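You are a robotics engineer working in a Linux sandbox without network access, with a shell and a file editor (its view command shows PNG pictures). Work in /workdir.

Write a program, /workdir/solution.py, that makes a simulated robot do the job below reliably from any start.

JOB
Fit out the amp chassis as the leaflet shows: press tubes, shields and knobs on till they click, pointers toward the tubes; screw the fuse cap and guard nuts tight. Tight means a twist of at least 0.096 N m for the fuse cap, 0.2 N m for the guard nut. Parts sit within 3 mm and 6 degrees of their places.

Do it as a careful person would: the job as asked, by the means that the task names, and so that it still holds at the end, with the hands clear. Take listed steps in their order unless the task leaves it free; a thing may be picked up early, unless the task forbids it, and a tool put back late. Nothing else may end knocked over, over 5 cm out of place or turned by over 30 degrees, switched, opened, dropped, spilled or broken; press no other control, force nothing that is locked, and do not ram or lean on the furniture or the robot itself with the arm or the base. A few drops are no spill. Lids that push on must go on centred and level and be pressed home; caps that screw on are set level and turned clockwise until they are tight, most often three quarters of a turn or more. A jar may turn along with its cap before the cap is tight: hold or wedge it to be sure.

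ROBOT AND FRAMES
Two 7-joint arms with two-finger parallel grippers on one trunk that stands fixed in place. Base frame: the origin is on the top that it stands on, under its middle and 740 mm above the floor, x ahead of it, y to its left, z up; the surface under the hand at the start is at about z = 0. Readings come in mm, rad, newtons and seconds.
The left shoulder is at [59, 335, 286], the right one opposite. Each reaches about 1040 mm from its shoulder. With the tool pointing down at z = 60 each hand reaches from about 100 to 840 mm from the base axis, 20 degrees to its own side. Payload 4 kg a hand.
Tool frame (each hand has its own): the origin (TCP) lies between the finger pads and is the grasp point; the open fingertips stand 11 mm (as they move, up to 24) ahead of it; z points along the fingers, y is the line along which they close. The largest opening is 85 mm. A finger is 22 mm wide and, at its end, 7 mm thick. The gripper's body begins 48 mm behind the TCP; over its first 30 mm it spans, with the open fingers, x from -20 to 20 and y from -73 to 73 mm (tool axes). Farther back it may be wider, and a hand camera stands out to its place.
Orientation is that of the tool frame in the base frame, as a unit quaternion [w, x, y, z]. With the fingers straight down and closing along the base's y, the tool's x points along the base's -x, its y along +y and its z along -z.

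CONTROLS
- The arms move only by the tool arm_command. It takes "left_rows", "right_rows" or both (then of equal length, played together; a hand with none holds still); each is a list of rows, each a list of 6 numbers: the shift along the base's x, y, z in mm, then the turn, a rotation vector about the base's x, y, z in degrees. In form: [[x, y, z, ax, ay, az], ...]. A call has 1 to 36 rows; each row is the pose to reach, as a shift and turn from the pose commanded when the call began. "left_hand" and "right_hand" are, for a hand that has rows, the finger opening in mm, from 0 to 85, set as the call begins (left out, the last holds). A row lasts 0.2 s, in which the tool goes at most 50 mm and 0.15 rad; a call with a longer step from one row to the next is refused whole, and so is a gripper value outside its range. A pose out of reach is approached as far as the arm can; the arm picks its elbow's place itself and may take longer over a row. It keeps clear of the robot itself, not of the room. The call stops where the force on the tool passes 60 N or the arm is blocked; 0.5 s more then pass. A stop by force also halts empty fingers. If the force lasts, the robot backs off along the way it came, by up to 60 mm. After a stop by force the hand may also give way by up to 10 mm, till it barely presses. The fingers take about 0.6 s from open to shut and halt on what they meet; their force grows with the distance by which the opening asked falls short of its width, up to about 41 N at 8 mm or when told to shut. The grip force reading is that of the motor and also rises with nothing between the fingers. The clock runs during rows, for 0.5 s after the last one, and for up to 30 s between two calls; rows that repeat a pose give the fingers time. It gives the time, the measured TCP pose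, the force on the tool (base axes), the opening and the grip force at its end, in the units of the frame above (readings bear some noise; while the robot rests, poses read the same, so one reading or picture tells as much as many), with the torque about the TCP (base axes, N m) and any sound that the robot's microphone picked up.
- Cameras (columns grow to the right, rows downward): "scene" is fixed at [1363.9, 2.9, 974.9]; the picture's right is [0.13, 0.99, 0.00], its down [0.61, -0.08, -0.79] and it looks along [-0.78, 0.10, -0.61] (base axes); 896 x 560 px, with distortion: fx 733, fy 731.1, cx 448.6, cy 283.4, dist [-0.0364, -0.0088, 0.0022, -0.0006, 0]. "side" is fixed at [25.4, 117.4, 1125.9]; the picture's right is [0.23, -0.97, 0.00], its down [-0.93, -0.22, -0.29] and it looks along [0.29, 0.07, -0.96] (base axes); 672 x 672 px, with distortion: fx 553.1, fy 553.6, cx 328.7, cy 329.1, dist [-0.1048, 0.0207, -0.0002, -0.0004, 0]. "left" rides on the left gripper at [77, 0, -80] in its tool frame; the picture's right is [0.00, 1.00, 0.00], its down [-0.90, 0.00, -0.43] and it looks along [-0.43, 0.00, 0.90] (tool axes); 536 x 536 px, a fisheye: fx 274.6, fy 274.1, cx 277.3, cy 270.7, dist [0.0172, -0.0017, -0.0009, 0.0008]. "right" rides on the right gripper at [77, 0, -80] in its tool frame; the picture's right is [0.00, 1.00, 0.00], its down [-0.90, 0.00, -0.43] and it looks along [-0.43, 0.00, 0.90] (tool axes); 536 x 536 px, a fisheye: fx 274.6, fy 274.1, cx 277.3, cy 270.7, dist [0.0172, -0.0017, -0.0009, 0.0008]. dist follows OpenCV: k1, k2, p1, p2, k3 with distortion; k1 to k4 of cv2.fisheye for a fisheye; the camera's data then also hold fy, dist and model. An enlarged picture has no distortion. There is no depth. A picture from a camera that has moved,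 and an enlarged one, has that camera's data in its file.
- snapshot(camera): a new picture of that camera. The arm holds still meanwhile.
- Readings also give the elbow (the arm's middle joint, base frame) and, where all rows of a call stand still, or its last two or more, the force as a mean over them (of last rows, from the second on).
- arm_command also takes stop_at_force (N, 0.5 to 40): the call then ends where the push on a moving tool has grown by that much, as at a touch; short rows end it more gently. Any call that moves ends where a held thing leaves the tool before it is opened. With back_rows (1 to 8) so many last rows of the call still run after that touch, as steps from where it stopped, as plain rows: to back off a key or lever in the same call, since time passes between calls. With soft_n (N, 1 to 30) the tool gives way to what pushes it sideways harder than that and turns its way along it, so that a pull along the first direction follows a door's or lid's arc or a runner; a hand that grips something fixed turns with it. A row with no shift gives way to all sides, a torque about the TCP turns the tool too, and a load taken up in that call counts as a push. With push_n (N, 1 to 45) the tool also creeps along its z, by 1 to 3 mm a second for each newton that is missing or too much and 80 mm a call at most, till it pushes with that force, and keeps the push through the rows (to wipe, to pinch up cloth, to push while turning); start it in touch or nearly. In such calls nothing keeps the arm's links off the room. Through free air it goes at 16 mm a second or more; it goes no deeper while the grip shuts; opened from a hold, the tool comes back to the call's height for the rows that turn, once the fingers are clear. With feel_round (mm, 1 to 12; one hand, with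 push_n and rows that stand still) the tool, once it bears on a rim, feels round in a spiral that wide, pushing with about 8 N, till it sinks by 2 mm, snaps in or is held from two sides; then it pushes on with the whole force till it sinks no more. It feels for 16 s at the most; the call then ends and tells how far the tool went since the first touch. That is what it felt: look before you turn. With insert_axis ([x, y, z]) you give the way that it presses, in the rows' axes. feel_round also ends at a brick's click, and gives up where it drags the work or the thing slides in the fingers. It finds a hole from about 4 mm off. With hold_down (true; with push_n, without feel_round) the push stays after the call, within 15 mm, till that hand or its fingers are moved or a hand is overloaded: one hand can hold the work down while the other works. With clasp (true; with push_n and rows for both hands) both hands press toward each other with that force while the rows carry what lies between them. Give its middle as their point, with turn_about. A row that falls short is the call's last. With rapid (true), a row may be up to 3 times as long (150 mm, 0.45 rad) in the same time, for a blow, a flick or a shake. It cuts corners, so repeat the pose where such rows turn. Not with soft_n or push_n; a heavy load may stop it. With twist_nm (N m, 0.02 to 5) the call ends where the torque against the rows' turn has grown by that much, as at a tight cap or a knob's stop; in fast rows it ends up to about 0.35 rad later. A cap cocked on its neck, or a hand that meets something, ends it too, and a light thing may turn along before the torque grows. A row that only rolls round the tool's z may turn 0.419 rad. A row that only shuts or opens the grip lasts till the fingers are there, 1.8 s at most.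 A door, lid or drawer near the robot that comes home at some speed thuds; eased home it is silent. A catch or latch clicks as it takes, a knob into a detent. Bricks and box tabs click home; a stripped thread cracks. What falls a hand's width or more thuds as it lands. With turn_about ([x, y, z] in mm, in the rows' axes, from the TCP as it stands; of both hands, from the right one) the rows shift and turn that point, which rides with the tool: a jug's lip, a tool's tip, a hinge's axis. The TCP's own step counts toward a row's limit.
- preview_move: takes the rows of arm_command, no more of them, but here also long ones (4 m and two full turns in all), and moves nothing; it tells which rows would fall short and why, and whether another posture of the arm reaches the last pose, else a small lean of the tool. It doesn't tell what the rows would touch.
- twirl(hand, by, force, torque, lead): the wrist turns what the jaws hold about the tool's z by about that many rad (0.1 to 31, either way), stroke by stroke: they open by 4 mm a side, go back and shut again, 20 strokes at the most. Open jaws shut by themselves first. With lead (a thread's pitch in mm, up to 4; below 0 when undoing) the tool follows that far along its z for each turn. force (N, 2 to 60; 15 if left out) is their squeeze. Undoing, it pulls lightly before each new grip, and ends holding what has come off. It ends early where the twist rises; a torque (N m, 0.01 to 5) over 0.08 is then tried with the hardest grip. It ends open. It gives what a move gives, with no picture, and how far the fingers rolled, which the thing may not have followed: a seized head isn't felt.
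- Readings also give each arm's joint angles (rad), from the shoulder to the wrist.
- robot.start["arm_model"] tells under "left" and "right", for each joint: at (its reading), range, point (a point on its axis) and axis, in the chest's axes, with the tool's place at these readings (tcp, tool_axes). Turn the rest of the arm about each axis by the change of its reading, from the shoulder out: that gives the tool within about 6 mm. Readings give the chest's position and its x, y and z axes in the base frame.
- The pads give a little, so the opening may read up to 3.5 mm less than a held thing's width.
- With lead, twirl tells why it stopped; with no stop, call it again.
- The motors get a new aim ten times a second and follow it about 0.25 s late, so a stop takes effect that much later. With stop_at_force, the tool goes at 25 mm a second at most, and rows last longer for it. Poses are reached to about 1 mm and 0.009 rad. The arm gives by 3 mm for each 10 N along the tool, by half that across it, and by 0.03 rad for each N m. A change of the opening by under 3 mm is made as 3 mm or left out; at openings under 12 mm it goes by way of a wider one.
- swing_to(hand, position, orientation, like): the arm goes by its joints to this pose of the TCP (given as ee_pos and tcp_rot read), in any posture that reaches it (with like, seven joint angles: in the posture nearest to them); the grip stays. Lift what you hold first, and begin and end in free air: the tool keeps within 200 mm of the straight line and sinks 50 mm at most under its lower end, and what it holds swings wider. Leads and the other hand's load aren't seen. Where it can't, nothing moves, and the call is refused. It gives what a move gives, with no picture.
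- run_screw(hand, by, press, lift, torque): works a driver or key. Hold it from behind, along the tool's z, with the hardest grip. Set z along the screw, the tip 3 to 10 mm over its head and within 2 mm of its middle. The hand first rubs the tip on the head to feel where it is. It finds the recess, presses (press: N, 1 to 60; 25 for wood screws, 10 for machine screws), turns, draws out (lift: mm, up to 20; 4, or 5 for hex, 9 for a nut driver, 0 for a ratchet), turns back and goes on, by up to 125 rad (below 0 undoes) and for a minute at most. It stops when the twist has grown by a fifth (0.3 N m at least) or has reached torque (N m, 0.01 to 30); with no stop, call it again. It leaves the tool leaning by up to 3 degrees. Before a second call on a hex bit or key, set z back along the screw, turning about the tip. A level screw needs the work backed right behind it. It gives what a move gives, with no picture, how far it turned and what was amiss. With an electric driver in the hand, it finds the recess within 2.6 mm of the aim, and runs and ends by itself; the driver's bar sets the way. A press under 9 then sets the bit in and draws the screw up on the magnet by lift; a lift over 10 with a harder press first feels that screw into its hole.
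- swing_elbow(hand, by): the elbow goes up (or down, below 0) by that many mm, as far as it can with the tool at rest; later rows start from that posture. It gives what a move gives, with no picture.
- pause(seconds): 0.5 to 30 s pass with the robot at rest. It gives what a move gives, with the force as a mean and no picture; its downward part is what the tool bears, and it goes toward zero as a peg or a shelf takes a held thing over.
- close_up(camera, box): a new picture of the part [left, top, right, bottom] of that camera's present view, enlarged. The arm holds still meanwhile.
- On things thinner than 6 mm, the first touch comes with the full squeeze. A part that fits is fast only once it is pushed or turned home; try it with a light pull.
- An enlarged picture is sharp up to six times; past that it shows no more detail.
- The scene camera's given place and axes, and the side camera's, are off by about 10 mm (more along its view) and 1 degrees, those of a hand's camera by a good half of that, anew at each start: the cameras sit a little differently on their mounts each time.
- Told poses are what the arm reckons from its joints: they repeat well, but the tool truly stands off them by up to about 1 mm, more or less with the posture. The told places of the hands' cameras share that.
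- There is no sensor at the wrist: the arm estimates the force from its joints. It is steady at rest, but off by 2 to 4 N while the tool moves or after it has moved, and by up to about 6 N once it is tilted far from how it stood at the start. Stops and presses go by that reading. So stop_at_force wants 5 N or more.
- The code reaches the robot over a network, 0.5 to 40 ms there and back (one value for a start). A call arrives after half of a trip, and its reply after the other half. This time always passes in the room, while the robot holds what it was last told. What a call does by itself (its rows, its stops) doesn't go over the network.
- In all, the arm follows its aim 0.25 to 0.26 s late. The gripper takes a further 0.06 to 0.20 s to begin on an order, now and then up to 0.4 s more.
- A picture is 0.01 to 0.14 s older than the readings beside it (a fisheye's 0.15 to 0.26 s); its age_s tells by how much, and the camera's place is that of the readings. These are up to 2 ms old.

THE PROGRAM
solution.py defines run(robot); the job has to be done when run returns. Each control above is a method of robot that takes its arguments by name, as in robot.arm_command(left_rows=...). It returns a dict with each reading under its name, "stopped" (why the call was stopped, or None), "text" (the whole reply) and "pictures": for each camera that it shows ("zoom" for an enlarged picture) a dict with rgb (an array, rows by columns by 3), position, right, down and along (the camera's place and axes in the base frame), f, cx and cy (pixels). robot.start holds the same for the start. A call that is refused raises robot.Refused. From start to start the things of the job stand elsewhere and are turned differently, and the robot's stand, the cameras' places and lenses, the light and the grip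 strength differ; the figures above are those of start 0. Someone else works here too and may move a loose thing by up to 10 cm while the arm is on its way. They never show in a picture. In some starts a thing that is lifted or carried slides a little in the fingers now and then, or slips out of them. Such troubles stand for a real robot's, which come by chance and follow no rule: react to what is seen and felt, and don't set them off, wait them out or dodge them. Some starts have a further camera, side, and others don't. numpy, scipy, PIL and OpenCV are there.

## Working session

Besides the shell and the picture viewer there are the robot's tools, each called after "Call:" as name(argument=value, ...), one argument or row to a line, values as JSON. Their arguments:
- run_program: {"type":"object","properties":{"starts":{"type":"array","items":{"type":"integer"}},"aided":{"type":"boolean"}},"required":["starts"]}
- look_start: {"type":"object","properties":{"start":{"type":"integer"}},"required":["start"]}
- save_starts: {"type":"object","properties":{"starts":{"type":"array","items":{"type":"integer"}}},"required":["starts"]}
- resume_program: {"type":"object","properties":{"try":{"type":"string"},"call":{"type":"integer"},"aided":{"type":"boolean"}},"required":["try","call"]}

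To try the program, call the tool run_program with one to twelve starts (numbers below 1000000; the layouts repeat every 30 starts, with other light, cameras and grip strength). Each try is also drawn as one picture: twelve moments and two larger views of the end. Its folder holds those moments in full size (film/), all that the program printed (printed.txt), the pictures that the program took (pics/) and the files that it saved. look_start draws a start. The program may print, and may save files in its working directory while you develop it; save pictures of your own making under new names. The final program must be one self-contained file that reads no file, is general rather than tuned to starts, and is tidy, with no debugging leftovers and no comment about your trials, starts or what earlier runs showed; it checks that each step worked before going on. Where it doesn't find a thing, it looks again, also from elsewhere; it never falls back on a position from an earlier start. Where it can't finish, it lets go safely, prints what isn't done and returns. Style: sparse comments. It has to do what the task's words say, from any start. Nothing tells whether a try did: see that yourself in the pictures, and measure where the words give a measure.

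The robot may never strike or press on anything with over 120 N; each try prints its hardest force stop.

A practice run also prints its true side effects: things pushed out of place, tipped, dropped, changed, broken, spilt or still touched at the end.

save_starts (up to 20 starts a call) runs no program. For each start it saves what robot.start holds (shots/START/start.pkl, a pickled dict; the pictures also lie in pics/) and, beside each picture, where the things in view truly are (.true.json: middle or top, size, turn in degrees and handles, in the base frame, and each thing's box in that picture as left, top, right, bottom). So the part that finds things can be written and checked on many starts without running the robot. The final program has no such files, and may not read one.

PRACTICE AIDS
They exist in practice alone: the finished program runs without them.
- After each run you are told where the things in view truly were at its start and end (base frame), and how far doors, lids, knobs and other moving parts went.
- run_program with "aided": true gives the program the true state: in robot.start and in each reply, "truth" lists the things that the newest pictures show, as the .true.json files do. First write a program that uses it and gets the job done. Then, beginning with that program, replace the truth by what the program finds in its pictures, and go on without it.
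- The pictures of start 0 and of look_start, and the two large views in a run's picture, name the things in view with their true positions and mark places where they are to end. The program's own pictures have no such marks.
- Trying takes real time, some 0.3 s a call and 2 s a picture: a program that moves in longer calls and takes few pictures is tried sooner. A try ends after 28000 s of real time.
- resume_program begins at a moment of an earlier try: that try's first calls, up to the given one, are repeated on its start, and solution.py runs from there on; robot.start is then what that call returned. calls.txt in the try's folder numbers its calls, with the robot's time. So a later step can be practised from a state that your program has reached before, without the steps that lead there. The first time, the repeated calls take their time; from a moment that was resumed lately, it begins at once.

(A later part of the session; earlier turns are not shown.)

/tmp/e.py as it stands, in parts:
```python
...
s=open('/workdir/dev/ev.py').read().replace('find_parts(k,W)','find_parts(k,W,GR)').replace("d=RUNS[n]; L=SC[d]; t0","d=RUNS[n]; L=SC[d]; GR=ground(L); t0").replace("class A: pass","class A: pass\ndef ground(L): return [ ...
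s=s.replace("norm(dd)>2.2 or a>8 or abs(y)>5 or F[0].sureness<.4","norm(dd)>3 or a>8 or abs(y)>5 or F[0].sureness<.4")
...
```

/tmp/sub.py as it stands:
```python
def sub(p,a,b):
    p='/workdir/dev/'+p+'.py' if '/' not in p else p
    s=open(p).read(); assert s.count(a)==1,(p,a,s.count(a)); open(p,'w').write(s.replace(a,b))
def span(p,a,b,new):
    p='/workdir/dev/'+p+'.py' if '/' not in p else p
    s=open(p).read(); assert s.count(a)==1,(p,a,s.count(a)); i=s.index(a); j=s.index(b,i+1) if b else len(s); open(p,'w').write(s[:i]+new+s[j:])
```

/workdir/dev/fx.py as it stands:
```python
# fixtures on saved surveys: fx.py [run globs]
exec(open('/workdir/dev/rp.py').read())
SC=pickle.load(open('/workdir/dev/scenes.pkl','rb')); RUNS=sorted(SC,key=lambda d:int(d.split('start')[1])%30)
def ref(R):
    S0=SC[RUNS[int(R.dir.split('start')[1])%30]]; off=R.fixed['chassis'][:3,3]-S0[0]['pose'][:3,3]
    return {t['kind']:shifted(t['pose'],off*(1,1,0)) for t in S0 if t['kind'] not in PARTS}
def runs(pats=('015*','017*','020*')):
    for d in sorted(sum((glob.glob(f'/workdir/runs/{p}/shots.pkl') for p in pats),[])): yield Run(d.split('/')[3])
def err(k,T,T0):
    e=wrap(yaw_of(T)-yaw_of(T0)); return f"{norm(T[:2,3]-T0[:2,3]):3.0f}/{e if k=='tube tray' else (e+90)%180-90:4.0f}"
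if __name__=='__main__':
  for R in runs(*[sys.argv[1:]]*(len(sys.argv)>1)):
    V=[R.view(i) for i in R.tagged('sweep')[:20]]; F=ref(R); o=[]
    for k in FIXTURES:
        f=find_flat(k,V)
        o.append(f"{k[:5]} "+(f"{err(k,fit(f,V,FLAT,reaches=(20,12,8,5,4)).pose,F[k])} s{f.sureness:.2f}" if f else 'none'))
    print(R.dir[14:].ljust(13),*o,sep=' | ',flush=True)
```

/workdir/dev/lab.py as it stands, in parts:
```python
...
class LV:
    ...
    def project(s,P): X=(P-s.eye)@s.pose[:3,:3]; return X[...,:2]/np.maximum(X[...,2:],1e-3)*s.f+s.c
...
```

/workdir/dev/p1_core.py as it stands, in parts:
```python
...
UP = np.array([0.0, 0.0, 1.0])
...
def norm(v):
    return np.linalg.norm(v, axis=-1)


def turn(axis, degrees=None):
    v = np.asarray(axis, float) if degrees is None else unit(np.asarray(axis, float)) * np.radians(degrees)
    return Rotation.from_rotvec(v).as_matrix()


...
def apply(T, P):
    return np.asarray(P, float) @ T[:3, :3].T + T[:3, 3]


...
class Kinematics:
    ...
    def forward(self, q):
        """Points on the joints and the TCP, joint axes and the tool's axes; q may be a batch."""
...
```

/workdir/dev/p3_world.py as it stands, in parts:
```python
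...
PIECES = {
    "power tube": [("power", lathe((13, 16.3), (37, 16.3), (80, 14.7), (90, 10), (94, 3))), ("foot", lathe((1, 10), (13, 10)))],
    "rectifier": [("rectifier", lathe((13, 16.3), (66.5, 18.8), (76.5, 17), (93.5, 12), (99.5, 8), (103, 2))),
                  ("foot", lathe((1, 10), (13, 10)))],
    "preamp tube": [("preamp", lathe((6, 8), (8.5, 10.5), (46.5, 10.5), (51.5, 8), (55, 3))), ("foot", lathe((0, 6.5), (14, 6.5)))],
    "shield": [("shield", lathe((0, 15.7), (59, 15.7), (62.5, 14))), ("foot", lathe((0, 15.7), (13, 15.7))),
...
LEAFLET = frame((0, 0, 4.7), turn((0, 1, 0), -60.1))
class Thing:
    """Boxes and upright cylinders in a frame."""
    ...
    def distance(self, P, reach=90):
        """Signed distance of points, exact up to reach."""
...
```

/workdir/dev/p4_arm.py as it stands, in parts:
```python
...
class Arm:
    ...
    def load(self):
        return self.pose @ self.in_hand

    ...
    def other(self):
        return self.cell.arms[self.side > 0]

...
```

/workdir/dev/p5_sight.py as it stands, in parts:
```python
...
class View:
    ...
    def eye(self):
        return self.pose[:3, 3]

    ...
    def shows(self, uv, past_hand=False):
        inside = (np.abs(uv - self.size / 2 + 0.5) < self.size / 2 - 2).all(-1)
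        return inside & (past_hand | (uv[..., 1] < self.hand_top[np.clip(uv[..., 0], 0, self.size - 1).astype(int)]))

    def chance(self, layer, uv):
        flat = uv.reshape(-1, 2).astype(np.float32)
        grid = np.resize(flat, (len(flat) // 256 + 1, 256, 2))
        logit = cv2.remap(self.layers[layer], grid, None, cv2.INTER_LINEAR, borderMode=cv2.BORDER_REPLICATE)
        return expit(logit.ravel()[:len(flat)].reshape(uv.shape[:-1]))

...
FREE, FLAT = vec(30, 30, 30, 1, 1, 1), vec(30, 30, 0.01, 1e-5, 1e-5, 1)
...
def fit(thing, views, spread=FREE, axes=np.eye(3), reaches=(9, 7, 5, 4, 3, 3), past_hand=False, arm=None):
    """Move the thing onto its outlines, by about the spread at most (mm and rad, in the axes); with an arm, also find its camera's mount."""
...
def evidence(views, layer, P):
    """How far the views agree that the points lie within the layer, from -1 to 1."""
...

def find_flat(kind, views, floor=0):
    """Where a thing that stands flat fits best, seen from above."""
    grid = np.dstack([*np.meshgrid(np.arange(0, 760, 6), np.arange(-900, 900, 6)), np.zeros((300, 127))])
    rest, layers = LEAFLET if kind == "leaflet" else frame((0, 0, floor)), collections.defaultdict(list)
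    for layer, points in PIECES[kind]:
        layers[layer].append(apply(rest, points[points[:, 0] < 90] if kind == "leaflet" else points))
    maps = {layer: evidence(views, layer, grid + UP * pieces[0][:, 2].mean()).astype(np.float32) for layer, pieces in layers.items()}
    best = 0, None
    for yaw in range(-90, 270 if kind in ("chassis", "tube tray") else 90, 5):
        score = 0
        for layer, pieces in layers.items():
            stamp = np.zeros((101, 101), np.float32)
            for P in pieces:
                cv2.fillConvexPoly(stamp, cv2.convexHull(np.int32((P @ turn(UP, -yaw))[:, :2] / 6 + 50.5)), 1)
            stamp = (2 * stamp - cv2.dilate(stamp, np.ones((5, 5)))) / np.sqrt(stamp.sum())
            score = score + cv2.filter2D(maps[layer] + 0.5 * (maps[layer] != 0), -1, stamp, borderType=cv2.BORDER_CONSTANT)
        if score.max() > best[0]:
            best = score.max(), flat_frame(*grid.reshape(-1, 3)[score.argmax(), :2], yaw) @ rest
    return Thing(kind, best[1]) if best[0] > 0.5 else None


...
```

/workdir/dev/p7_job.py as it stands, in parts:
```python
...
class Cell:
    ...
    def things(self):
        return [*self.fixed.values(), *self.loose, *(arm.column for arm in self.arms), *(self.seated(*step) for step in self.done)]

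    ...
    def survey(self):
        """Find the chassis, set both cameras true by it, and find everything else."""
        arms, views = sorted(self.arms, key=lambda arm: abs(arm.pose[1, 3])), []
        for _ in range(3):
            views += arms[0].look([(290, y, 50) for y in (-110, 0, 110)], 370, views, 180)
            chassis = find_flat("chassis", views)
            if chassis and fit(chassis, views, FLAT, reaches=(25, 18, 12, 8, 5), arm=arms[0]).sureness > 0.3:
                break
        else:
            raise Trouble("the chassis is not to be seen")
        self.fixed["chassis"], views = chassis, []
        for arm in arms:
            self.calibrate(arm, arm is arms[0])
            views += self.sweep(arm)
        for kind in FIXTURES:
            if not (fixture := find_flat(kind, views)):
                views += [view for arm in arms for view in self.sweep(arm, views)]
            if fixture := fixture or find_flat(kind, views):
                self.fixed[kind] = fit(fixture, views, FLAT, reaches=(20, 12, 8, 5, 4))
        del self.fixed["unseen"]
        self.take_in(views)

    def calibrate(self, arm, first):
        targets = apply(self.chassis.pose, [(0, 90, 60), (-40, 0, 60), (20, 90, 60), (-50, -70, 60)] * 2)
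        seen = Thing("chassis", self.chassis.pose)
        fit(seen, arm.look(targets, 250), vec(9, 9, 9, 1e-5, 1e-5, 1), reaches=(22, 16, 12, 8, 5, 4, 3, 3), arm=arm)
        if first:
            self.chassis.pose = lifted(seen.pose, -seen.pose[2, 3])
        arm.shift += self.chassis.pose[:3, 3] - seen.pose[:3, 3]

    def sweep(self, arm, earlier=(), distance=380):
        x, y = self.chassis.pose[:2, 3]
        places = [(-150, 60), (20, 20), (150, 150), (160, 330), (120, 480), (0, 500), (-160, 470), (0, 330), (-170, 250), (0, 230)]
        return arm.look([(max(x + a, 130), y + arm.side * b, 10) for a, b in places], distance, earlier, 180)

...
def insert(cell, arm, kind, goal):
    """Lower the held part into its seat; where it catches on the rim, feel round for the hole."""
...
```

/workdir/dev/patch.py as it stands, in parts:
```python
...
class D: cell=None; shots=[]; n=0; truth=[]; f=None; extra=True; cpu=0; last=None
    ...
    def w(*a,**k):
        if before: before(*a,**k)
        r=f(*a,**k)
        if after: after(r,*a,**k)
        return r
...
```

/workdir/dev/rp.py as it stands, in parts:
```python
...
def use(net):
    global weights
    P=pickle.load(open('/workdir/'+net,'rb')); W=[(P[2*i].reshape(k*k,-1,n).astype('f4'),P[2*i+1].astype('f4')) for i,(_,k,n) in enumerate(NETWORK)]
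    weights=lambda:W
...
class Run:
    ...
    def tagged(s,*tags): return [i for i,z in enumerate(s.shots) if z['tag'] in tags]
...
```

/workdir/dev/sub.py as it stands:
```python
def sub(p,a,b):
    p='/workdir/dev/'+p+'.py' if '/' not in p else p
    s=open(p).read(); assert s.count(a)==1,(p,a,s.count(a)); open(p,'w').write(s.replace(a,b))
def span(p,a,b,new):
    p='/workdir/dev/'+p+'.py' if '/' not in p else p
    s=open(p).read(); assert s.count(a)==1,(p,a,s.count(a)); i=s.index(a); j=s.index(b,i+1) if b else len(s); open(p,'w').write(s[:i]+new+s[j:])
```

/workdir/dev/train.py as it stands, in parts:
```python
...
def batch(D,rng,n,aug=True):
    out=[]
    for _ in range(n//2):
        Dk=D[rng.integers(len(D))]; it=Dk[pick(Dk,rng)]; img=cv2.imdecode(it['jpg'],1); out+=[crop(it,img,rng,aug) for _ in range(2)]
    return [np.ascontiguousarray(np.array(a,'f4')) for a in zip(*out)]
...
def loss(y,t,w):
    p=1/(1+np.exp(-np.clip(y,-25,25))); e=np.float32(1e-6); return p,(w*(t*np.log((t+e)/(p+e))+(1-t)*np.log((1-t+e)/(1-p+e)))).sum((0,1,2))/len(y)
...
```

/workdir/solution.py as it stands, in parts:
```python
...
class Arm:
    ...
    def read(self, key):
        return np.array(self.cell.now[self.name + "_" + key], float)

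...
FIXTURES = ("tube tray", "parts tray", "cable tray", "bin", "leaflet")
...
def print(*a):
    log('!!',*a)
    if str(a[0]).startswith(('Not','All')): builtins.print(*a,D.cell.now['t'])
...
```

View /workdir/view/a.png

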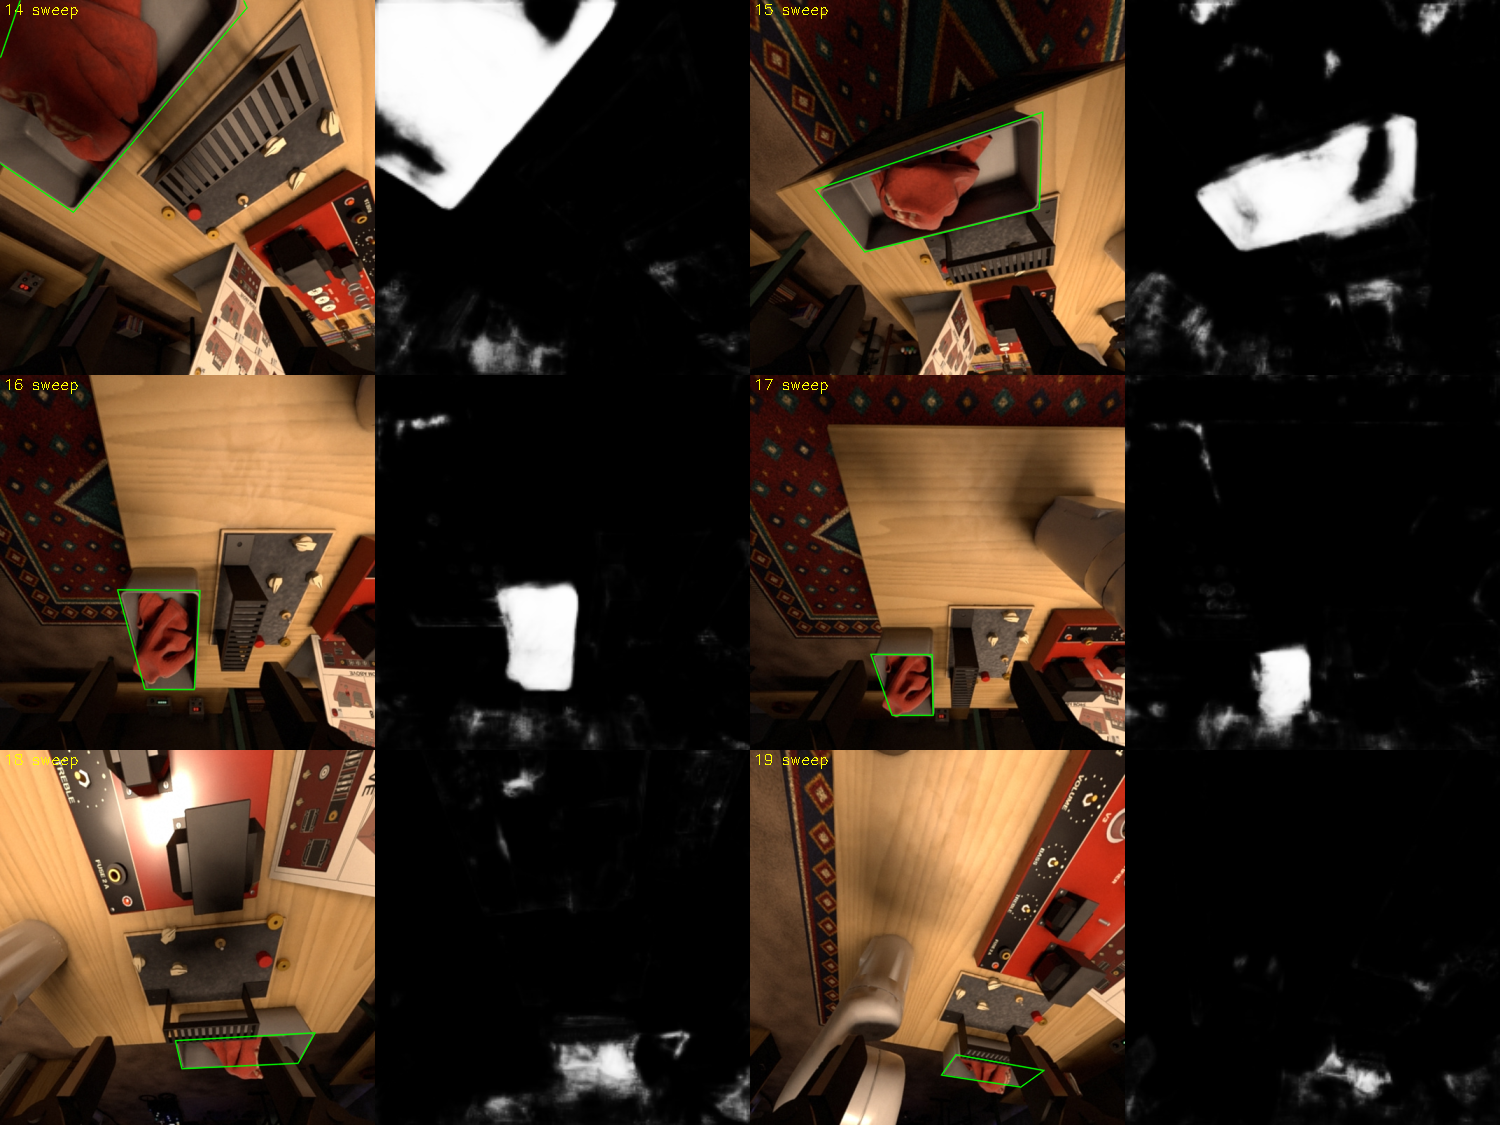

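```bash
cd /workdir/dev; cat > /tmp/b.py <<'E'
exec(open('/workdir/dev/fx.py').read().split("if __name__")[0])
for R in runs(['020*']):
    F=ref(R); print(R.dir[14:],[(k[:5],err(k,R.fixed[k],F[k])) for k in FIXTURES],R.fixed['bin'][:2,3],len(R.tagged('sweep')))
E
python3 /tmp/b.py; diff <(sed -n '/^def find_flat/,/^def contrast/p' ../runs/020_start200/solution.py) <(sed -n '/^def find_flat/,/^def contrast/p' p5_sight.py); cat nn.py train.py
```

```text
020_start200 [('tube ', '  0/  -0'), ('parts', '  1/   0'), ('cable', '  1/  -0'), ('bin', '1402/  66'), ('leafl', '  0/  -0')] [152.8 658.1] 20
020_start202 [('tube ', '  1/   0'), ('parts', '  0/   0'), ('cable', '  1/   0'), ('bin', '  2/  -0'), ('leafl', '  1/  -0')] [ 438.7 -712.1] 20
020_start204 [('tube ', '  1/  -0'), ('parts', '  1/  -0'), ('cable', '  1/   0'), ('bin', '390/ -60'), ('leafl', '  2/  -0')] [ 552. -720.] 20
020_start205 [('tube ', '  0/  -0'), ('parts', '757/ -83'), ('cable', '  1/  -0'), ('bin', '  2/   0'), ('leafl', '  1/   0')] [ 440.6 -461.3] 20
020_start207 [('tube ', '  1/  -0'), ('parts', '  0/  -0'), ('cable', '  2/  -0'), ('bin', '  5/  -0'), ('leafl', '  0/  -0')] [ 440.6 -614. ] 20
020_start208 [('tube ', '  1/   0'), ('parts', '  1/   0'), ('cable', '  1/   0'), ('bin', '379/ -52'), ('leafl', '  2/   0')] [ 714.2 -875.8] 20
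020_start210 [('tube ', '  1/   0'), ('parts', '  0/   0'), ('cable', '  3/   0'), ('bin', '341/  40'), ('leafl', '  1/   0')] [ 756. -594.] 20
020_start213 [('tube ', '  0/  -0'), ('parts', '  0/  -0'), ('cable', '  1/  -0'), ('bin', '1387/  10'), ('leafl', '  2/  -0')] [330. 816.] 20
020_start215 [('tube ', '  1/   0'), ('parts', '  0/   0'), ('cable', '  2/   0'), ('bin', '  4/   1'), ('leafl', '  1/   0')] [ 439.4 -511.9] 20
020_start218 [('tube ', '  1/   0'), ('parts', '  0/  -0'), ('cable', '  2/   0'), ('bin', '  2/   0'), ('leafl', '  2/   0')] [ 439.5 -511.9] 20
import os; os.environ['OPENBLAS_NUM_THREADS']='1'
import numpy as np,glob,ctypes,cv2
_L=ctypes.CDLL(glob.glob(os.path.dirname(np.__file__)+'/../numpy.libs/*openblas*')[0]); _f=_L.scipy_cblas_sgemm64_; _I=ctypes.c_int64; _P=ctypes.c_void_p
_f.argtypes=[ctypes.c_int]*3+[_I,_I,_I,ctypes.c_float,_P,_I,_P,_I,ctypes.c_float,_P,_I]
try: _c=ctypes.CDLL('libc.so.6'); _c.mallopt(-1,1<<29); _c.mallopt(-3,1<<28)
except Exception: pass
def padded(x):
    N,H,W,C=x.shape; b=np.zeros((N*(H+2)*(W+2)+2*W+16,C),'f4'); b[:N*(H+2)*(W+2)].reshape(N,H+2,W+2,C)[:,1:-1,1:-1]=x; return b
def conv_p(b,shape,w):
    N,H,W,C=shape; K=w.shape[1]; W2=W+2; M=N*(H+2)*W2; y=np.empty((M+3,K),'f4'); xp,wp,yp=b.ctypes.data,w.ctypes.data,y.ctypes.data; ch=9000
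    for s in range(0,M,ch):
        m=(min(ch,M-s)+2)//3
        for k in range(3):
            for j in range(3): _f(101,111,111,m,K,3*C,1,xp+(s+k*W2+j)*C*4,3*C,wp+k*3*C*K*4,K,1 if k else 0,yp+(s+j)*K*4,3*K)
    return y[:M].reshape(N,H+2,W2,K)[:,:H,:W]
def conv_dw(b,shape,gb,K):
    N,H,W,C=shape; W2=W+2; M=N*(H+2)*W2; dw=np.zeros((9*C,K),'f4'); xp,gp,dp=b.ctypes.data,gb.ctypes.data+(W2+1)*K*4,dw.ctypes.data; ch=max(3*int(990000/(3*C*K)),900) if C*K<1100 else 3000
    for s in range(0,M,ch):
        m=(min(ch,M-s)+2)//3
        for k in range(3):
            for j in range(3): _f(101,112,111,3*C,K,m,1,xp+(s+k*W2+j)*C*4,3*C,gp+(s+j)*K*4,3*K,1,dp+k*3*C*K*4,K)
    return dw
def fold(x): N,H,W,C=x.shape; return np.ascontiguousarray(x.reshape(N,H//2,2,W//2,2*C).transpose(0,1,3,2,4)).reshape(N,H//2,W//2,4*C)
def unfold(x): N,H,W,C=x.shape; return np.ascontiguousarray(x.reshape(N,H,W,2,C//2).transpose(0,1,3,2,4)).reshape(N,2*H,2*W,C//4)
_U={}
def U(n):
    if n not in _U: _U[n]=cv2.resize(np.eye(n,dtype='f4'),(n,2*n),interpolation=cv2.INTER_LINEAR)
    return _U[n]
def up(x,back=False):
    N,H,W,C=x.shape; A,B=(U(H//2).T,U(W//2).T) if back else (U(H),U(W))
    x=(A@x.reshape(N,H,W*C)).reshape(-1,W,C); return (B@x).reshape(N,len(A),len(B),C)
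# plan: d = fold + layer, r = residual 3x3, u = 1x1 + upsample + add skip, c = plain layer, o = output
PLAN=[('d',3,24),('r',3,24),('d',1,40),('r',3,40),('d',1,64),('r',3,64),('d',1,80),('r',3,80),('r',3,80),('r',3,80),('u',1,64),('r',3,64),('r',3,64),('u',1,40),('r',3,40),('r',3,40),('c',1,72),('o',1,19)]
def cycle(n): k=np.arange(n); return np.where((k<8)|(n<20),k,k//4*4+(k+1)%4)
def ties(op,k,c,n):
    p=cycle(c)
    if op=='d': p=np.rot90(np.arange(4*c).reshape(2,2,c))[...,p].ravel()
    idx=best=np.arange(k*k*len(p)*n).reshape(k,k,len(p),n); b=bb=np.arange(n)
    for _ in range(3): idx=np.rot90(idx)[:,:,p][...,cycle(n)]; best=np.minimum(best,idx); b=b[cycle(n)]; bb=np.minimum(bb,b)
    return [np.unique(x.ravel(),return_inverse=True)[1] for x in(best,bb)]
TIES=[t for (op,k,n),c in zip(PLAN,[3]+[p[2] for p in PLAN]) for t in ties(op,k,c,n)]; CNT=[np.bincount(t) for t in TIES]
def base(i,g): return (np.bincount(TIES[i],g.ravel())/CNT[i]).astype('f4')
def sym(i,g): return base(i,g)[TIES[i]].reshape(g.shape)
def init(seed=0):
    rng=np.random.default_rng(seed); c=3; P=[]
    for op,k,n in PLAN:
        fan=c*k*k*(4 if op=='d' else 1); w=rng.normal(size=len(CNT[len(P)]))[TIES[len(P)]].reshape(fan,n)
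        P+=[(w*np.sqrt(2/fan)*{'r':.35,'u':.7,'o':.1}.get(op,1)).astype('f4'),np.full(n,-4. if op=='o' else 0,'f4')]; c=n
    return P
def forward(P,x,tape=None):
    skips=[]
    for i,(op,k,n) in enumerate(PLAN):
        w,b=P[2*i],P[2*i+1]
        if op=='d': skips.append(x); x=fold(x)
        if k==3: inp=padded(x); y=conv_p(inp,x.shape,w); y=y+x if op=='r' else np.ascontiguousarray(y)
        else: inp=x; y=(x.reshape(-1,x.shape[-1])@w).reshape(*x.shape[:3],n)
        y2=y.reshape(-1,y.shape[2]*n); y2+=np.tile(b,y.shape[2])
        if op=='u': y=up(y); y+=skips.pop()
        if op not in 'ou': np.maximum(y,0,out=y)
        if tape is not None: tape.append((inp,x.shape,y))
        x=y
    return x
def backward(P,tape,g):
    G=[None]*len(P); skips=[]
    for i in range(len(PLAN)-1,-1,-1):
        op,k,n=PLAN[i]; inp,shape,y=tape.pop(); w=P[2*i]
        if op not in 'ou': g*=y>0
        if op=='u': skips.append(g); g=up(g,True)
        g2=g.reshape(-1,n); G[2*i+1]=np.ones(len(g2),'f4')@g2
        if k==3:
            gb=padded(g); G[2*i]=conv_dw(inp,shape,gb,n)
            if i==0: break
            dx=conv_p(gb,g.shape,np.ascontiguousarray(w.reshape(9,-1,n)[::-1].transpose(0,2,1)).reshape(9*n,-1)); g=dx+g if op=='r' else np.ascontiguousarray(dx)
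        else: G[2*i]=inp.reshape(-1,shape[-1]).T@g2; g=(g2@w.T).reshape(shape)
        if op=='d':
            g=unfold(g)
            if skips: g+=skips.pop()
    return G
if __name__=='__main__':
    import time
    P=init(); print(sum(p.size for p in P),sum(len(c) for c in CNT)); x=np.random.randn(1,64,64,3).astype('f4'); print(abs(np.rot90(forward(P,x),1,(1,2))-forward(P,np.rot90(x,1,(1,2)).copy())).max()); x=np.random.randn(2,32,48,3).astype('f4'); t=[]; y=forward(P,x,t); r=np.random.randn(*y.shape).astype('f4'); G=backward(P,t,r.copy())
    for i in range(0,len(P),3):
        d=G[i]/np.linalg.norm(G[i])*1e-2; f=lambda s:float(np.sum(forward([p+s*d if j==i else p for j,p in enumerate(P)],x).astype('f8')*r)); print(round((f(1)-f(-1))/2/np.sum(d*G[i]),3),end=' ')
    x=np.random.randn(4,176,176,3).astype('f4')
    for k in range(3): t0=time.time(); t=[]; y=forward(P,x,t); t1=time.time(); backward(P,t,y.copy()); print(t1-t0,time.time()-t1)
# usage: train.py out steps lr init|- procs quant data...
import sys; sys.path.insert(0,'/workdir/dev')
from nn import *
import pickle,time,multiprocessing as mp
cv2.setNumThreads(1)
WD=float(os.environ.get('WD',.03)); S=160; G=S//4; NC=19; TAU=2.
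LAYERS='power foot rectifier preamp shield top nut cap fuse knob guard flange deck socket felt block bin leaflet core'.split(); LI={l:i for i,l in enumerate(LAYERS)}
CW=np.array([2,2,2,2.5,2,2,2.5,2.5,3,2.5,1.4,1.4,.5,2,.8,1,1,.5,2],'f4'); KN=[9,1,5,18]; FINE=np.array([l in 'foot top nut cap fuse knob socket core'.split() for l in LAYERS])*.8+.2
SPR=[s for f in sorted(glob.glob('/workdir/sprites*.pkl')) for s in pickle.load(open(f,'rb'))]; SMALL=[s for s in SPR if s['kind'] in('knob','guard nut','fuse cap','fuse')]; LARGE=[s for s in SPR if s['kind'] not in('knob','guard nut','fuse cap','fuse')]; PS=float(os.environ.get('PS',.65))
cx=np.arange(G)*4+1.5; CELL=np.stack([*np.meshgrid(cx,cx),np.ones((G,G))],0).reshape(3,-1).astype('f4')
NOISE=np.random.default_rng(0).normal(size=(S+200,S+200,3)).astype('f4')
def sdf(h,A):
    p=h@A[:,:2].T+A[:,2]
    if (p.max(0)<-16).any() or (p.min(0)>S+16).any(): return None
    e=np.roll(p,-1,0)-p; n=e[:,::-1]*(1,-1)/(np.hypot(*e.T)[:,None]+1e-9); d=(n*p).sum(1); s=np.sign((d-n@p.mean(0)).sum())
    return ((s*np.column_stack([n,-d])).astype('f4')@CELL).max(0)
def crop(it,img,rng,aug=True):
    sp=it['spots']; u,v,mm,_,small=sp[rng.choice(len(sp),p=sp[:,3]/sp[:,3].sum())]
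    if rng.random()<.17: u,v=rng.uniform(40,496,2); mm=sp[-1,2]; small=1
    fine=small and mm<.8 and rng.random()<.55; s=(.47 if fine else .85)*np.exp(np.clip(rng.normal()*.16,-.4,.4)); z=np.clip(mm/s,.2,1.75); s=mm/z
    a=rng.uniform(0,2*np.pi); R=z*np.array([[np.cos(a),-np.sin(a)],[np.sin(a),np.cos(a)]])*[1,rng.choice([1,1,-1])]
    A=np.column_stack([R,S/2+rng.uniform(-38,38,2)-R@(u,v)])
    if z<.7:
        k=min(z*1.25,1); n=int(round(536*k)); k=n/536; img=cv2.resize(img,(n,n),interpolation=cv2.INTER_AREA); B=np.column_stack([R/k,A[:,2]+R@np.full(2,.5/k-.5)])
    else: B=A
    x=cv2.warpAffine(img,B,(S,S),flags=cv2.INTER_LINEAR,borderMode=cv2.BORDER_REPLICATE).astype('f4')/255
    sd=np.full((NC,G*G),99,'f4'); ok=np.ones((NC,G*G),'f4')
    for c,h in it['polys']:
        d=sdf(h,A)
        if d is not None: np.minimum(sd[c],d,out=sd[c])
    uv=cv2.invertAffineTransform(A)@CELL; ins=((uv>-1)&(uv<536)).all(0); free=uv[1]<it['hand'][np.clip(uv[0],0,535).astype(int)]; hold=np.zeros(G*G,bool)
    for _ in range(rng.integers(1,4) if aug and rng.random()<PS else 0):
        pool=SMALL if fine or rng.random()<.45 else LARGE; o=pool[rng.integers(len(pool))]; k=o['mm']/s*np.exp(rng.normal()*.05); a=rng.uniform(0,2*np.pi); Q=k*np.array([[np.cos(a),-np.sin(a)],[np.sin(a),np.cos(a)]])*[1,rng.choice([1,1,-1])]
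        near=np.minimum(sd[:10].min(0),sd[10]+10); room=rng.uniform(.5,1.1)*(15 if pool is SMALL else 30)/s
        cells=np.nonzero((near>room)&free&ins&(abs(CELL[:2]-S/2).max(0)<S/2-12))[0]
        if not len(cells): continue
        Q=np.column_stack([Q,CELL[:2,rng.choice(cells)]+rng.uniform(-2,2,2)-Q@o['mid']]); im=cv2.imdecode(o['png'],-1).astype('f4')/255; im[...,:3]*=2*im[...,:3]
        im=cv2.warpAffine(cv2.GaussianBlur(im,(0,0),rng.uniform(.3,.75)/k),Q,(S,S)); g=np.float32(rng.uniform(1.45,2.2)); al=im[...,3]
        sh=cv2.GaussianBlur(cv2.warpAffine(al,np.float32([[1,0,rng.normal()*2.5/s],[0,1,rng.normal()*2.5/s]]),(S,S)),(0,0),rng.uniform(1.2,3.5)/s)*np.float32(rng.uniform(0,.85))
        if rng.random()<.3: sh=np.maximum(sh,cv2.GaussianBlur(cv2.warpAffine(al,np.float32([[1,0,rng.normal()*10/s],[0,1,rng.normal()*10/s]]),(S,S)),(0,0),1)*np.float32(rng.uniform(.1,.5)))
        x=cv2.pow(cv2.pow(x,float(g))*((1-al)*(1-sh))[...,None]+im[...,:3]*np.float32(np.exp(rng.normal()*.3-.05)),float(1/g))
        for l,h in o['polys']:
            d=sdf(h,Q)
            if d is not None: np.minimum(sd[LI[l]],d,out=sd[LI[l]])
    if aug:
        if rng.random()<.3: x=cv2.GaussianBlur(x,(0,0),rng.uniform(.4,1.1))
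        elif rng.random()<.15: x=x+(x-cv2.GaussianBlur(x,(0,0),1.))*rng.uniform(.3,1)
        sat=np.exp(rng.normal()*.14); M=(np.eye(3)*sat+(1-sat)/3+rng.normal(size=(3,3))*.015)*np.exp(rng.normal()*.28+rng.normal(size=(3,1))*.07)
        x=cv2.transform(x,M.astype('f4'))
        if rng.random()<.3: x*=cv2.resize(np.exp(rng.normal(size=(4,4))*.25).astype('f4'),(S,S),interpolation=cv2.INTER_CUBIC)[...,None]
        if rng.random()<.5: i,j=rng.integers(200,size=2); x+=NOISE[i:i+S,j:j+S]*np.float32(rng.uniform(0,.02))
        if rng.random()<.12:
            q=cv2.boxPoints(((*rng.uniform(20,S-20,2),),(rng.uniform(10,32),rng.uniform(40,200)),rng.uniform(0,180))); cv2.fillConvexPoly(x,q.astype('i4'),(rng.uniform(.02,.14)*vec3).tolist())
    x=cv2.pow(np.clip(x,0,1),.5*np.exp(rng.normal()*.1*aug))*np.float32(4)-np.float32(2)
    for c,h in it['ign']:
        d=sdf(h,A)
        if d is None: continue
        if c==-1: hold|=d<0
        elif c==-2: ok[KN]*=(d>0)|(sd[:10].min(0)<8)
        else: ok[c]*=d>5
    ok*=ins; ok*=free|(sd>10)|(hold&(np.arange(NC)[:,None]<(12 if it.get('held') else 0))|hold&(np.arange(NC)[:,None]==18))
    w=ok*(.2+np.exp(-(np.minimum(abs(sd),30)/7)**2))*(CW*FINE if fine else CW).astype('f4')[:,None]
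    if not ins.all(): x*=cv2.resize(cv2.dilate(ins.reshape(G,G).astype('u1'),None),(S,S),interpolation=cv2.INTER_NEAREST)[...,None]
    return x,(1/(1+np.exp(np.clip(sd/TAU,-20,20)))).T.reshape(G,G,NC),w.T.reshape(G,G,NC)
vec3=np.array([1,.9,.8])
_W={}
def pick(D,rng):
    if id(D) not in _W: _W[id(D)]=np.cumsum([it['spots'][:,3].sum()**.8 for it in D])
    w=_W[id(D)]; return np.searchsorted(w,rng.random()*w[-1])
def batch(D,rng,n,aug=True):
    out=[]
    for _ in range(n//2):
        Dk=D[rng.integers(len(D))]; it=Dk[pick(Dk,rng)]; img=cv2.imdecode(it['jpg'],1); out+=[crop(it,img,rng,aug) for _ in range(2)]
    return [np.ascontiguousarray(np.array(a,'f4')) for a in zip(*out)]
def ns(g):
    t=g.shape[0]>g.shape[1]; X=(g.T if t else g)/(np.linalg.norm(g)+1e-12)
    for _ in range(5): A=X@X.T; X=3.4445*X+(-4.775*A+2.0315*A@A)@X
    return X.T if t else X
def quant(w,q):
    step=np.float32(w.std()/q*(.25 if w.size<3000 else 1)); return np.clip(np.round(w/step),-127,127),step
def loss(y,t,w):
    p=1/(1+np.exp(-np.clip(y,-25,25))); e=np.float32(1e-6); return p,(w*(t*np.log((t+e)/(p+e))+(1-t)*np.log((1-t+e)/(1-p+e)))).sum((0,1,2))/len(y)
def rot(g,Q): return (Q[0].T@(Q[1].T@(g@Q[2])).reshape(len(g),-1)).reshape(g.shape)
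def worker(k,P,D,steps,lr,out,q):
    rng=np.random.default_rng(int(time.time())+k*7919); m=[0*p for p in P]; v=[0*p for p in P]; acc=0; na=0; t0=time.time(); gm=None; ST={}; B1=.95
    for it in range(steps):
        Q=[p if not q or p.ndim==1 else np.multiply(*quant(p,q)) for p in P]; gs=None
        for _ in range(2):
            x,t,w=batch(D,rng,4); tape=[]; y=forward(Q,x,tape)
            if it%10==0: p,l=loss(y,t,w); acc=acc+l; na+=1
            else: p=1/(1+np.exp(-np.clip(y,-25,25)))
            g=backward(Q,tape,(p-t)*w); gs=g if gs is None else [a+b for a,b in zip(gs,g)]
        gn=np.sqrt(sum(float((g*g).sum()) for g in gs)); gm=gn if gm is None else .98*gm+.02*min(gn,2*gm); c=np.float32(min(1,1.3*gm/gn)/gm)
        f=np.float32(lr*min(1,(it+1)/100,(1-it/steps)/.6+.005))
        b2=np.float32(.995)
        for i,p in enumerate(P):
            g=sym(i,gs[i])*c
            if p.ndim==1:
                m[i]=B1*m[i]+(1-B1)*g; v[i]=b2*v[i]+(1-b2)*g*g; p-=2*f*m[i]/(np.sqrt(v[i]/(1-b2**(it+1)))+1e-9); continue
            n=p.shape[1]; cols=np.array([j for j in range(n) if j<8 or n<20 or j%4==0]); g=np.ascontiguousarray(g[:,cols]).reshape(PLAN[i//2][1]**2,-1,len(cols)); o=ST.setdefault(i,dict(C=[0,0,0],m=0*g,v=0*g))
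            if 'Q' in o:
                r=rot(g,o['Q']); o['m']=np.float32(B1)*o['m']+np.float32(1-B1)*r; o['v']=b2*o['v']+(1-b2)*r*r
                u=rot(o['m']/(np.sqrt(o['v']/(1-b2**it))+np.float32(1e-5*np.sqrt(o['v'].max())+1e-12)),[q.T for q in o['Q']]).reshape(-1,len(cols))
                if 't' not in o: o['t']=TIES[i].reshape(p.shape)[:,cols].ravel(); o['n']=np.bincount(o['t'])
                u=(np.bincount(o['t'],u.ravel())/o['n']).astype('f4')[TIES[i]].reshape(p.shape)
                p-=f*(u*np.float32(3 if i==len(P)-2 else min(1,(250/len(p))**.5))+np.float32(WD)*p)
            for a in range(3): M=np.moveaxis(g,a,0).reshape(g.shape[a],-1); o['C'][a]=b2*o['C'][a]+M@M.T
            if 'Q' not in o or (it<60 and it%5==0) or (it+i)%30==0:
                Q2=[np.ascontiguousarray(np.linalg.eigh(M.astype('f8'))[1],'f4') for M in o['C']]
                if 'Q' in o: T=[a.T@b for a,b in zip(o['Q'],Q2)]; o['m']=rot(o['m'],T); o['v']=rot(o['v'],[t*t for t in T])
                o['Q']=Q2
        if k==0 and (it%500==499 or it==steps-1):
            print(it,round(time.time()-t0),round(acc.sum()/na,1),(acc/na).round(1).tolist().__repr__() if 0 else ' '.join(f'{a:.1f}' for a in acc/na),flush=True); acc=0; na=0; pickle.dump([p.copy() for p in P],open(out,'wb'))
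if __name__=='__main__':
    out,steps,lr,ini,procs,q=sys.argv[1:7]; cache={f:pickle.load(open(f,'rb')) for f in set(sys.argv[7:])}; D=[cache[f] for f in sys.argv[7:]]
    P0=init() if ini=='-' else pickle.load(open(ini,'rb')); P=[]
    for p in P0: a=np.frombuffer(mp.RawArray('f',p.size),'f4').reshape(p.shape); a[:]=p; P.append(a)
    ps=[mp.get_context('fork').Process(target=worker,args=(k,P,D,int(steps),float(lr),out,float(q))) for k in range(int(procs))]
    [p.start() for p in ps]; [p.join() for p in ps]; pickle.dump([p.copy() for p in P],open(out,'wb'))
```

```bash
cd /workdir/dev; python3 - <<'E'
exec(open('/workdir/dev/sub.py').read())
sub('rp','''    P=pickle.load(open('/workdir/'+net,'rb')); W=''','''    P=pickle.load(open('/workdir/'+net,'rb')); q=float(os.environ.get('Q',0))
    for i in range(0,len(P),2)if q else (): w=P[i]; st=max(w.std()/q*(.25 if w.size<3000 else 1),abs(w).max()/127); P[i]=np.round(w/st)*st
    W=''')
E
Q=8 NET=net2.pkl python3 fx.py '020*'
cat > /tmp/q.py <<'E'
import sys; sys.argv=['x']; sys.path.insert(0,'/workdir/dev')
from train import *
D=[pickle.load(open('/workdir/data_a.pkl','rb'))]; P=pickle.load(open('/workdir/net3a.pkl','rb')); rng=np.random.default_rng(1); B=[batch(D,rng,4,False) for _ in range(60)]
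for q in (0,32,16,8,5):
    Q=[p if not q or p.ndim==1 else np.round(p/(st:=max(p.std()/q*(.25 if p.size<3000 else 1),abs(p).max()/127)))*st for p in P]
    print(q,np.mean([loss(forward(Q,x),t,w)[1].sum() for x,t,w in B]),flush=True)
E
python3 /tmp/q.py
```

```text
020_start200  | tube    0/  -0 s0.59 | parts   1/   0 s0.49 | cable   1/  -0 s0.50 | bin 1401/  63 s0.00 | leafl   1/  -0 s0.47
020_start202  | tube    1/   0 s0.49 | parts   0/   0 s0.53 | cable   1/   0 s0.51 | bin   2/   0 s0.04 | leafl   1/  -0 s0.53
020_start204  | tube    1/  -0 s0.52 | parts   1/  -0 s0.47 | cable   1/   0 s0.44 | bin 390/ -60 s0.00 | leafl   2/  -0 s0.46
020_start205  | tube    0/  -0 s0.44 | parts 756/ -83 s0.02 | cable   1/  -0 s0.41 | bin   2/   0 s0.05 | leafl   1/   0 s0.43
020_start207  | tube    1/  -0 s0.50 | parts   0/  -0 s0.50 | cable   2/  -0 s0.41 | bin   5/  -0 s0.05 | leafl   1/  -0 s0.44
020_start208  | tube    1/   0 s0.52 | parts   1/   0 s0.41 | cable   1/   0 s0.43 | bin 379/ -52 s0.00 | leafl   2/   0 s0.43
020_start210  | tube    1/   0 s0.48 | parts   0/   0 s0.42 | cable   3/   0 s0.41 | bin 341/  40 s0.00 | leafl   1/   0 s0.40
020_start213  | tube    0/  -0 s0.44 | parts   0/  -0 s0.44 | cable   1/  -0 s0.40 | bin 1387/  10 s0.00 | leafl   1/  -0 s0.38
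020_start215  | tube    1/   0 s0.48 | parts   0/   0 s0.57 | cable   2/   0 s0.46 | bin   4/   1 s0.05 | leafl   1/  -0 s0.51
020_start218  | tube    1/   0 s0.51 | parts   0/  -0 s0.44 | cable   2/   0 s0.41 | bin   2/   0 s0.05 | leafl   1/   0 s0.43
0 183.95836
32 188.46243
16 185.98557
8 189.89674
5 192.29709
```

```bash
cd /workdir/dev; cat > /tmp/b.py <<'E'
exec(open('/workdir/dev/fx.py').read().split("if __name__")[0])
grid_=np.dstack([*np.meshgrid(np.arange(0,760,6),np.arange(-900,900,6)),np.zeros((300,127))])
def ev(views,layer,P,prior,far,mode):
    total,seen=0,prior
    for view in views:
        uv=view.project(P); shown=view.shows(uv)*np.clip((far+150-norm(P-view.eye))/300,0,1)
        total,seen=total+shown*(2*view.chance(layer,uv)-(1 if mode==0 else .5)),seen+shown
    m=total/seen
    return m+.5*(m!=0)*(mode==0)
def scores(kind,views,var):
    rest,layers=LEAFLET if kind=='leaflet' else np.eye(4),collections.defaultdict(list)
    for layer,points in PIECES[kind]: layers[layer].append(apply(rest,points[points[:,0]<90] if kind=='leaflet' else points))
    maps={l:ev(views,l,grid_+UP*p[0][:,2].mean(),*var).astype('f4') for l,p in layers.items()}; best=-9
    for yaw in range(-90,270 if kind in('chassis','tube tray') else 90,10):
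        score=0
        for layer,pieces in layers.items():
            stamp=np.zeros((101,101),'f4')
            for P in pieces: cv2.fillConvexPoly(stamp,cv2.convexHull(np.int32((P@turn(UP,-yaw))[:,:2]/6+50.5)),1)
            stamp=(2*stamp-cv2.dilate(stamp,np.ones((5,5))))/np.sqrt(stamp.sum()); score=score+cv2.filter2D(maps[layer],-1,stamp,borderType=0)
        best=np.maximum(best,score)
    return best
VAR=[(.3,9e9,0),(1,9e9,1),(2,9e9,1),(.5,600,1),(1,600,1),(1,500,1)]
for R in runs(['020*']):
    V=[R.view(i) for i in R.tagged('sweep')[:20]]; F=ref(R); o=[]
    for k in('parts tray','bin'):
        d=norm(grid_[...,:2]-F[k][:2,3]); free=np.all([Thing(j,F[j]).distance(grid_+4*UP)>30 for j in('chassis','tube tray','cable tray','leaflet')],0); o.append(k)
        for var in VAR: s=scores(k,V,var); o.append(f'{s[d<20].max():.0f}/{s[(d>150)&free].max():.0f}')
    print(R.dir[14:],*o,flush=True)
E
Q=8 NET=net2.pkl python3 /tmp/b.py
```

```text
020_start200 parts tray 45/17 42/15 38/13 45/16 43/15 42/14 bin 1/1 1/1 1/1 0/1 0/1 -1/1
020_start202 parts tray 45/17 42/15 38/13 46/16 44/15 44/14 bin 2/1 1/1 1/1 1/1 1/1 1/1
020_start204 parts tray 43/16 40/14 37/12 44/16 41/15 41/13 bin 1/1 0/1 0/1 0/1 0/1 -0/1
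020_start205 parts tray 39/16 36/14 33/12 40/15 38/14 37/13 bin 3/1 2/1 2/1 2/1 2/1 2/1
020_start207 parts tray 42/14 39/12 36/11 45/15 43/13 42/13 bin 3/1 2/1 2/1 3/1 2/1 2/1
020_start208 parts tray 39/13 36/12 33/11 44/15 41/13 41/13 bin 0/1 -0/1 -0/1 0/1 0/1 0/1
020_start210 parts tray 42/16 39/13 36/12 43/16 41/14 40/13 bin 0/1 -1/1 -1/1 -1/1 -1/1 -1/1
020_start213 parts tray 43/14 40/12 36/11 44/16 41/15 41/14 bin -1/1 -1/1 -1/1 -1/1 -1/1 -1/1
020_start215 parts tray 41/15 38/13 34/12 43/15 41/14 41/13 bin 2/1 2/1 1/1 3/1 2/1 2/1
020_start218 parts tray 42/13 38/12 35/10 44/14 41/13 41/12 bin 2/1 1/1 1/1 1/1 1/1 1/1
```

```bash
cd /workdir/dev; Q=8 NET=net3a.pkl python3 /tmp/b.py; tail -1 ../train3.log
```

```text
020_start200 parts tray 46/14 42/13 39/11 46/14 44/13 43/13 bin 40/16 35/13 30/12 38/13 34/12 34/11
020_start202 parts tray 46/17 43/15 39/13 47/16 44/14 43/14 bin 36/15 31/12 26/10 39/14 35/12 34/12
020_start204 parts tray 44/15 41/13 38/12 45/15 43/14 42/12 bin 40/16 34/13 29/11 38/14 34/13 34/12
020_start205 parts tray 42/14 39/12 35/11 44/14 41/13 40/12 bin 39/13 33/11 28/10 37/12 33/11 32/11
020_start207 parts tray 43/13 40/11 37/10 46/13 44/12 43/12 bin 36/15 32/13 27/11 36/12 33/11 33/11
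020_start208 parts tray 40/10 37/9 34/8 44/12 42/11 42/11 bin 35/17 30/14 26/11 35/12 31/11 31/10
020_start210 parts tray 44/14 41/12 37/11 46/14 43/13 42/13 bin 42/15 36/12 30/11 40/13 36/12 35/12
020_start213 parts tray 45/13 42/12 38/11 45/15 43/14 42/13 bin 37/16 32/13 28/11 36/13 33/12 33/11
020_start215 parts tray 43/13 40/11 37/10 46/13 43/12 43/12 bin 35/12 31/10 27/9 36/12 33/11 33/11
020_start218 parts tray 46/12 42/11 39/10 47/13 45/12 44/12 bin 42/15 36/12 30/10 40/14 35/12 35/12
11999 3534 387.3 22.3 60.3 17.1 25.4 16.3 37.6 15.5 8.8 13.9 22.3 9.9 18.1 12.2 18.6 30.6 12.8 13.0 7.6 25.2
```

```bash
cd /workdir/dev; python3 - <<'E'
exec(open('/workdir/dev/sub.py').read())
sub('p5_sight','''def find_flat(kind, views, floor=0):
    """Where a thing that stands flat fits best, seen from above."""
''','''def find_flat(kind, views, floor=0, others=()):
    """Where a thing that stands flat fits best, seen from above, and not on one of the others."""
''')
sub('p5_sight','''    best = 0, None
    for yaw in range(-90, 270 if kind in ("chassis", "tube tray") else 90, 5):
        score = 0
''','''    best, taken = (0, None), sum(other.distance(grid + 4 * UP) < 0 for other in others)
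    for yaw in range(-90, 270 if kind in ("chassis", "tube tray") else 90, 5):
        score = -100 * taken
''')
span('p7_job','''        for kind in FIXTURES:
''','''        del self.fixed["unseen"]''','''        for kind in FIXTURES:
            if not self.locate(kind, views):
                views += [view for arm in arms for view in self.sweep(arm, views)]
                self.locate(kind, views)
''')
sub('p7_job','''    def calibrate(self, arm, first):''','''    def locate(self, kind, views):
        """Find a fixture; whether the views bear it out well."""
        others = [self.fixed[other] for other in ("chassis", *FIXTURES) if other in self.fixed and other != kind]
        if fixture := find_flat(kind, views, 0, others):
            self.fixed[kind] = fit(fixture, views, FLAT, reaches=(20, 12, 8, 5, 4))
        return fixture and fixture.sureness > 0.07

    def calibrate(self, arm, first):''')
sub('fx','''        f=find_flat(k,V)
''','''        f=find_flat(k,V,0,K); K+=[f]*bool(f)
''')
sub('fx','''F=ref(R); o=[]''','''F=ref(R); o=[]; K=[R.things['chassis']]''')
E
Q=8 NET=net2.pkl python3 fx.py '020_start205'
```

```text
020_start205  | tube    0/  -0 s0.44 | parts 790/ -85 s0.05 | cable   1/  -0 s0.41 | bin   2/   0 s0.05 | leafl   1/   0 s0.43
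```

```bash
cd /workdir/dev; python3 - <<'E'
exec(open('/workdir/dev/sub.py').read())
span('p5_sight','''    maps = {layer: evidence(views''','''        if score.max() > best[0]:''','''    taken, best = sum(other.distance(grid + 4 * UP) < 0 for other in others), (0, None)
    maps = {layer: evidence(views, layer, grid + UP * pieces[0][:, 2].mean()) for layer, pieces in layers.items()}
    maps = {layer: np.float32(np.where(taken, -0.5, seen + 0.5 * (seen != 0))) for layer, seen in maps.items()}
    for yaw in range(-90, 270 if kind in ("chassis", "tube tray") else 90, 5):
        score = 0
        for layer, pieces in layers.items():
            stamp = np.zeros((101, 101), np.float32)
            for P in pieces:
                cv2.fillConvexPoly(stamp, cv2.convexHull(np.int32((P @ turn(UP, -yaw))[:, :2] / 6 + 50.5)), 1)
            stamp = (2 * stamp - cv2.dilate(stamp, np.ones((5, 5)))) / np.sqrt(stamp.sum())
            score = score + cv2.filter2D(maps[layer], -1, stamp, borderType=cv2.BORDER_CONSTANT)
''')
E
Q=8 NET=net2.pkl python3 fx.py '020_start205';  Q=8 NET=net3a.pkl python3 fx.py '020_start20[0-5]' 017_start5
```

```text
020_start205  | tube    0/  -0 s0.44 | parts   1/  -0 s0.45 | cable   1/  -0 s0.41 | bin   2/   0 s0.05 | leafl   1/   0 s0.43
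017_start5    | tube    1/  -0 s0.32 | parts   1/  -0 s0.37 | cable   2/  -0 s0.32 | bin   6/   2 s0.11 | leafl   1/  -0 s0.40
020_start200  | tube    0/  -0 s0.50 | parts   1/   0 s0.49 | cable   1/   0 s0.37 | bin   2/  -0 s0.11 | leafl   0/   0 s0.44
020_start202  | tube    1/   0 s0.41 | parts   0/   0 s0.52 | cable   1/   0 s0.38 | bin   3/  -0 s0.13 | leafl   1/  -0 s0.45
020_start204  | tube    1/   0 s0.43 | parts   1/  -0 s0.42 | cable   1/  -0 s0.35 | bin   1/  -0 s0.07 | leafl   1/  -0 s0.44
020_start205  | tube    0/  -0 s0.36 | parts   1/  -0 s0.46 | cable   2/  -0 s0.32 | bin   2/   1 s0.08 | leafl   1/  -0 s0.46
```

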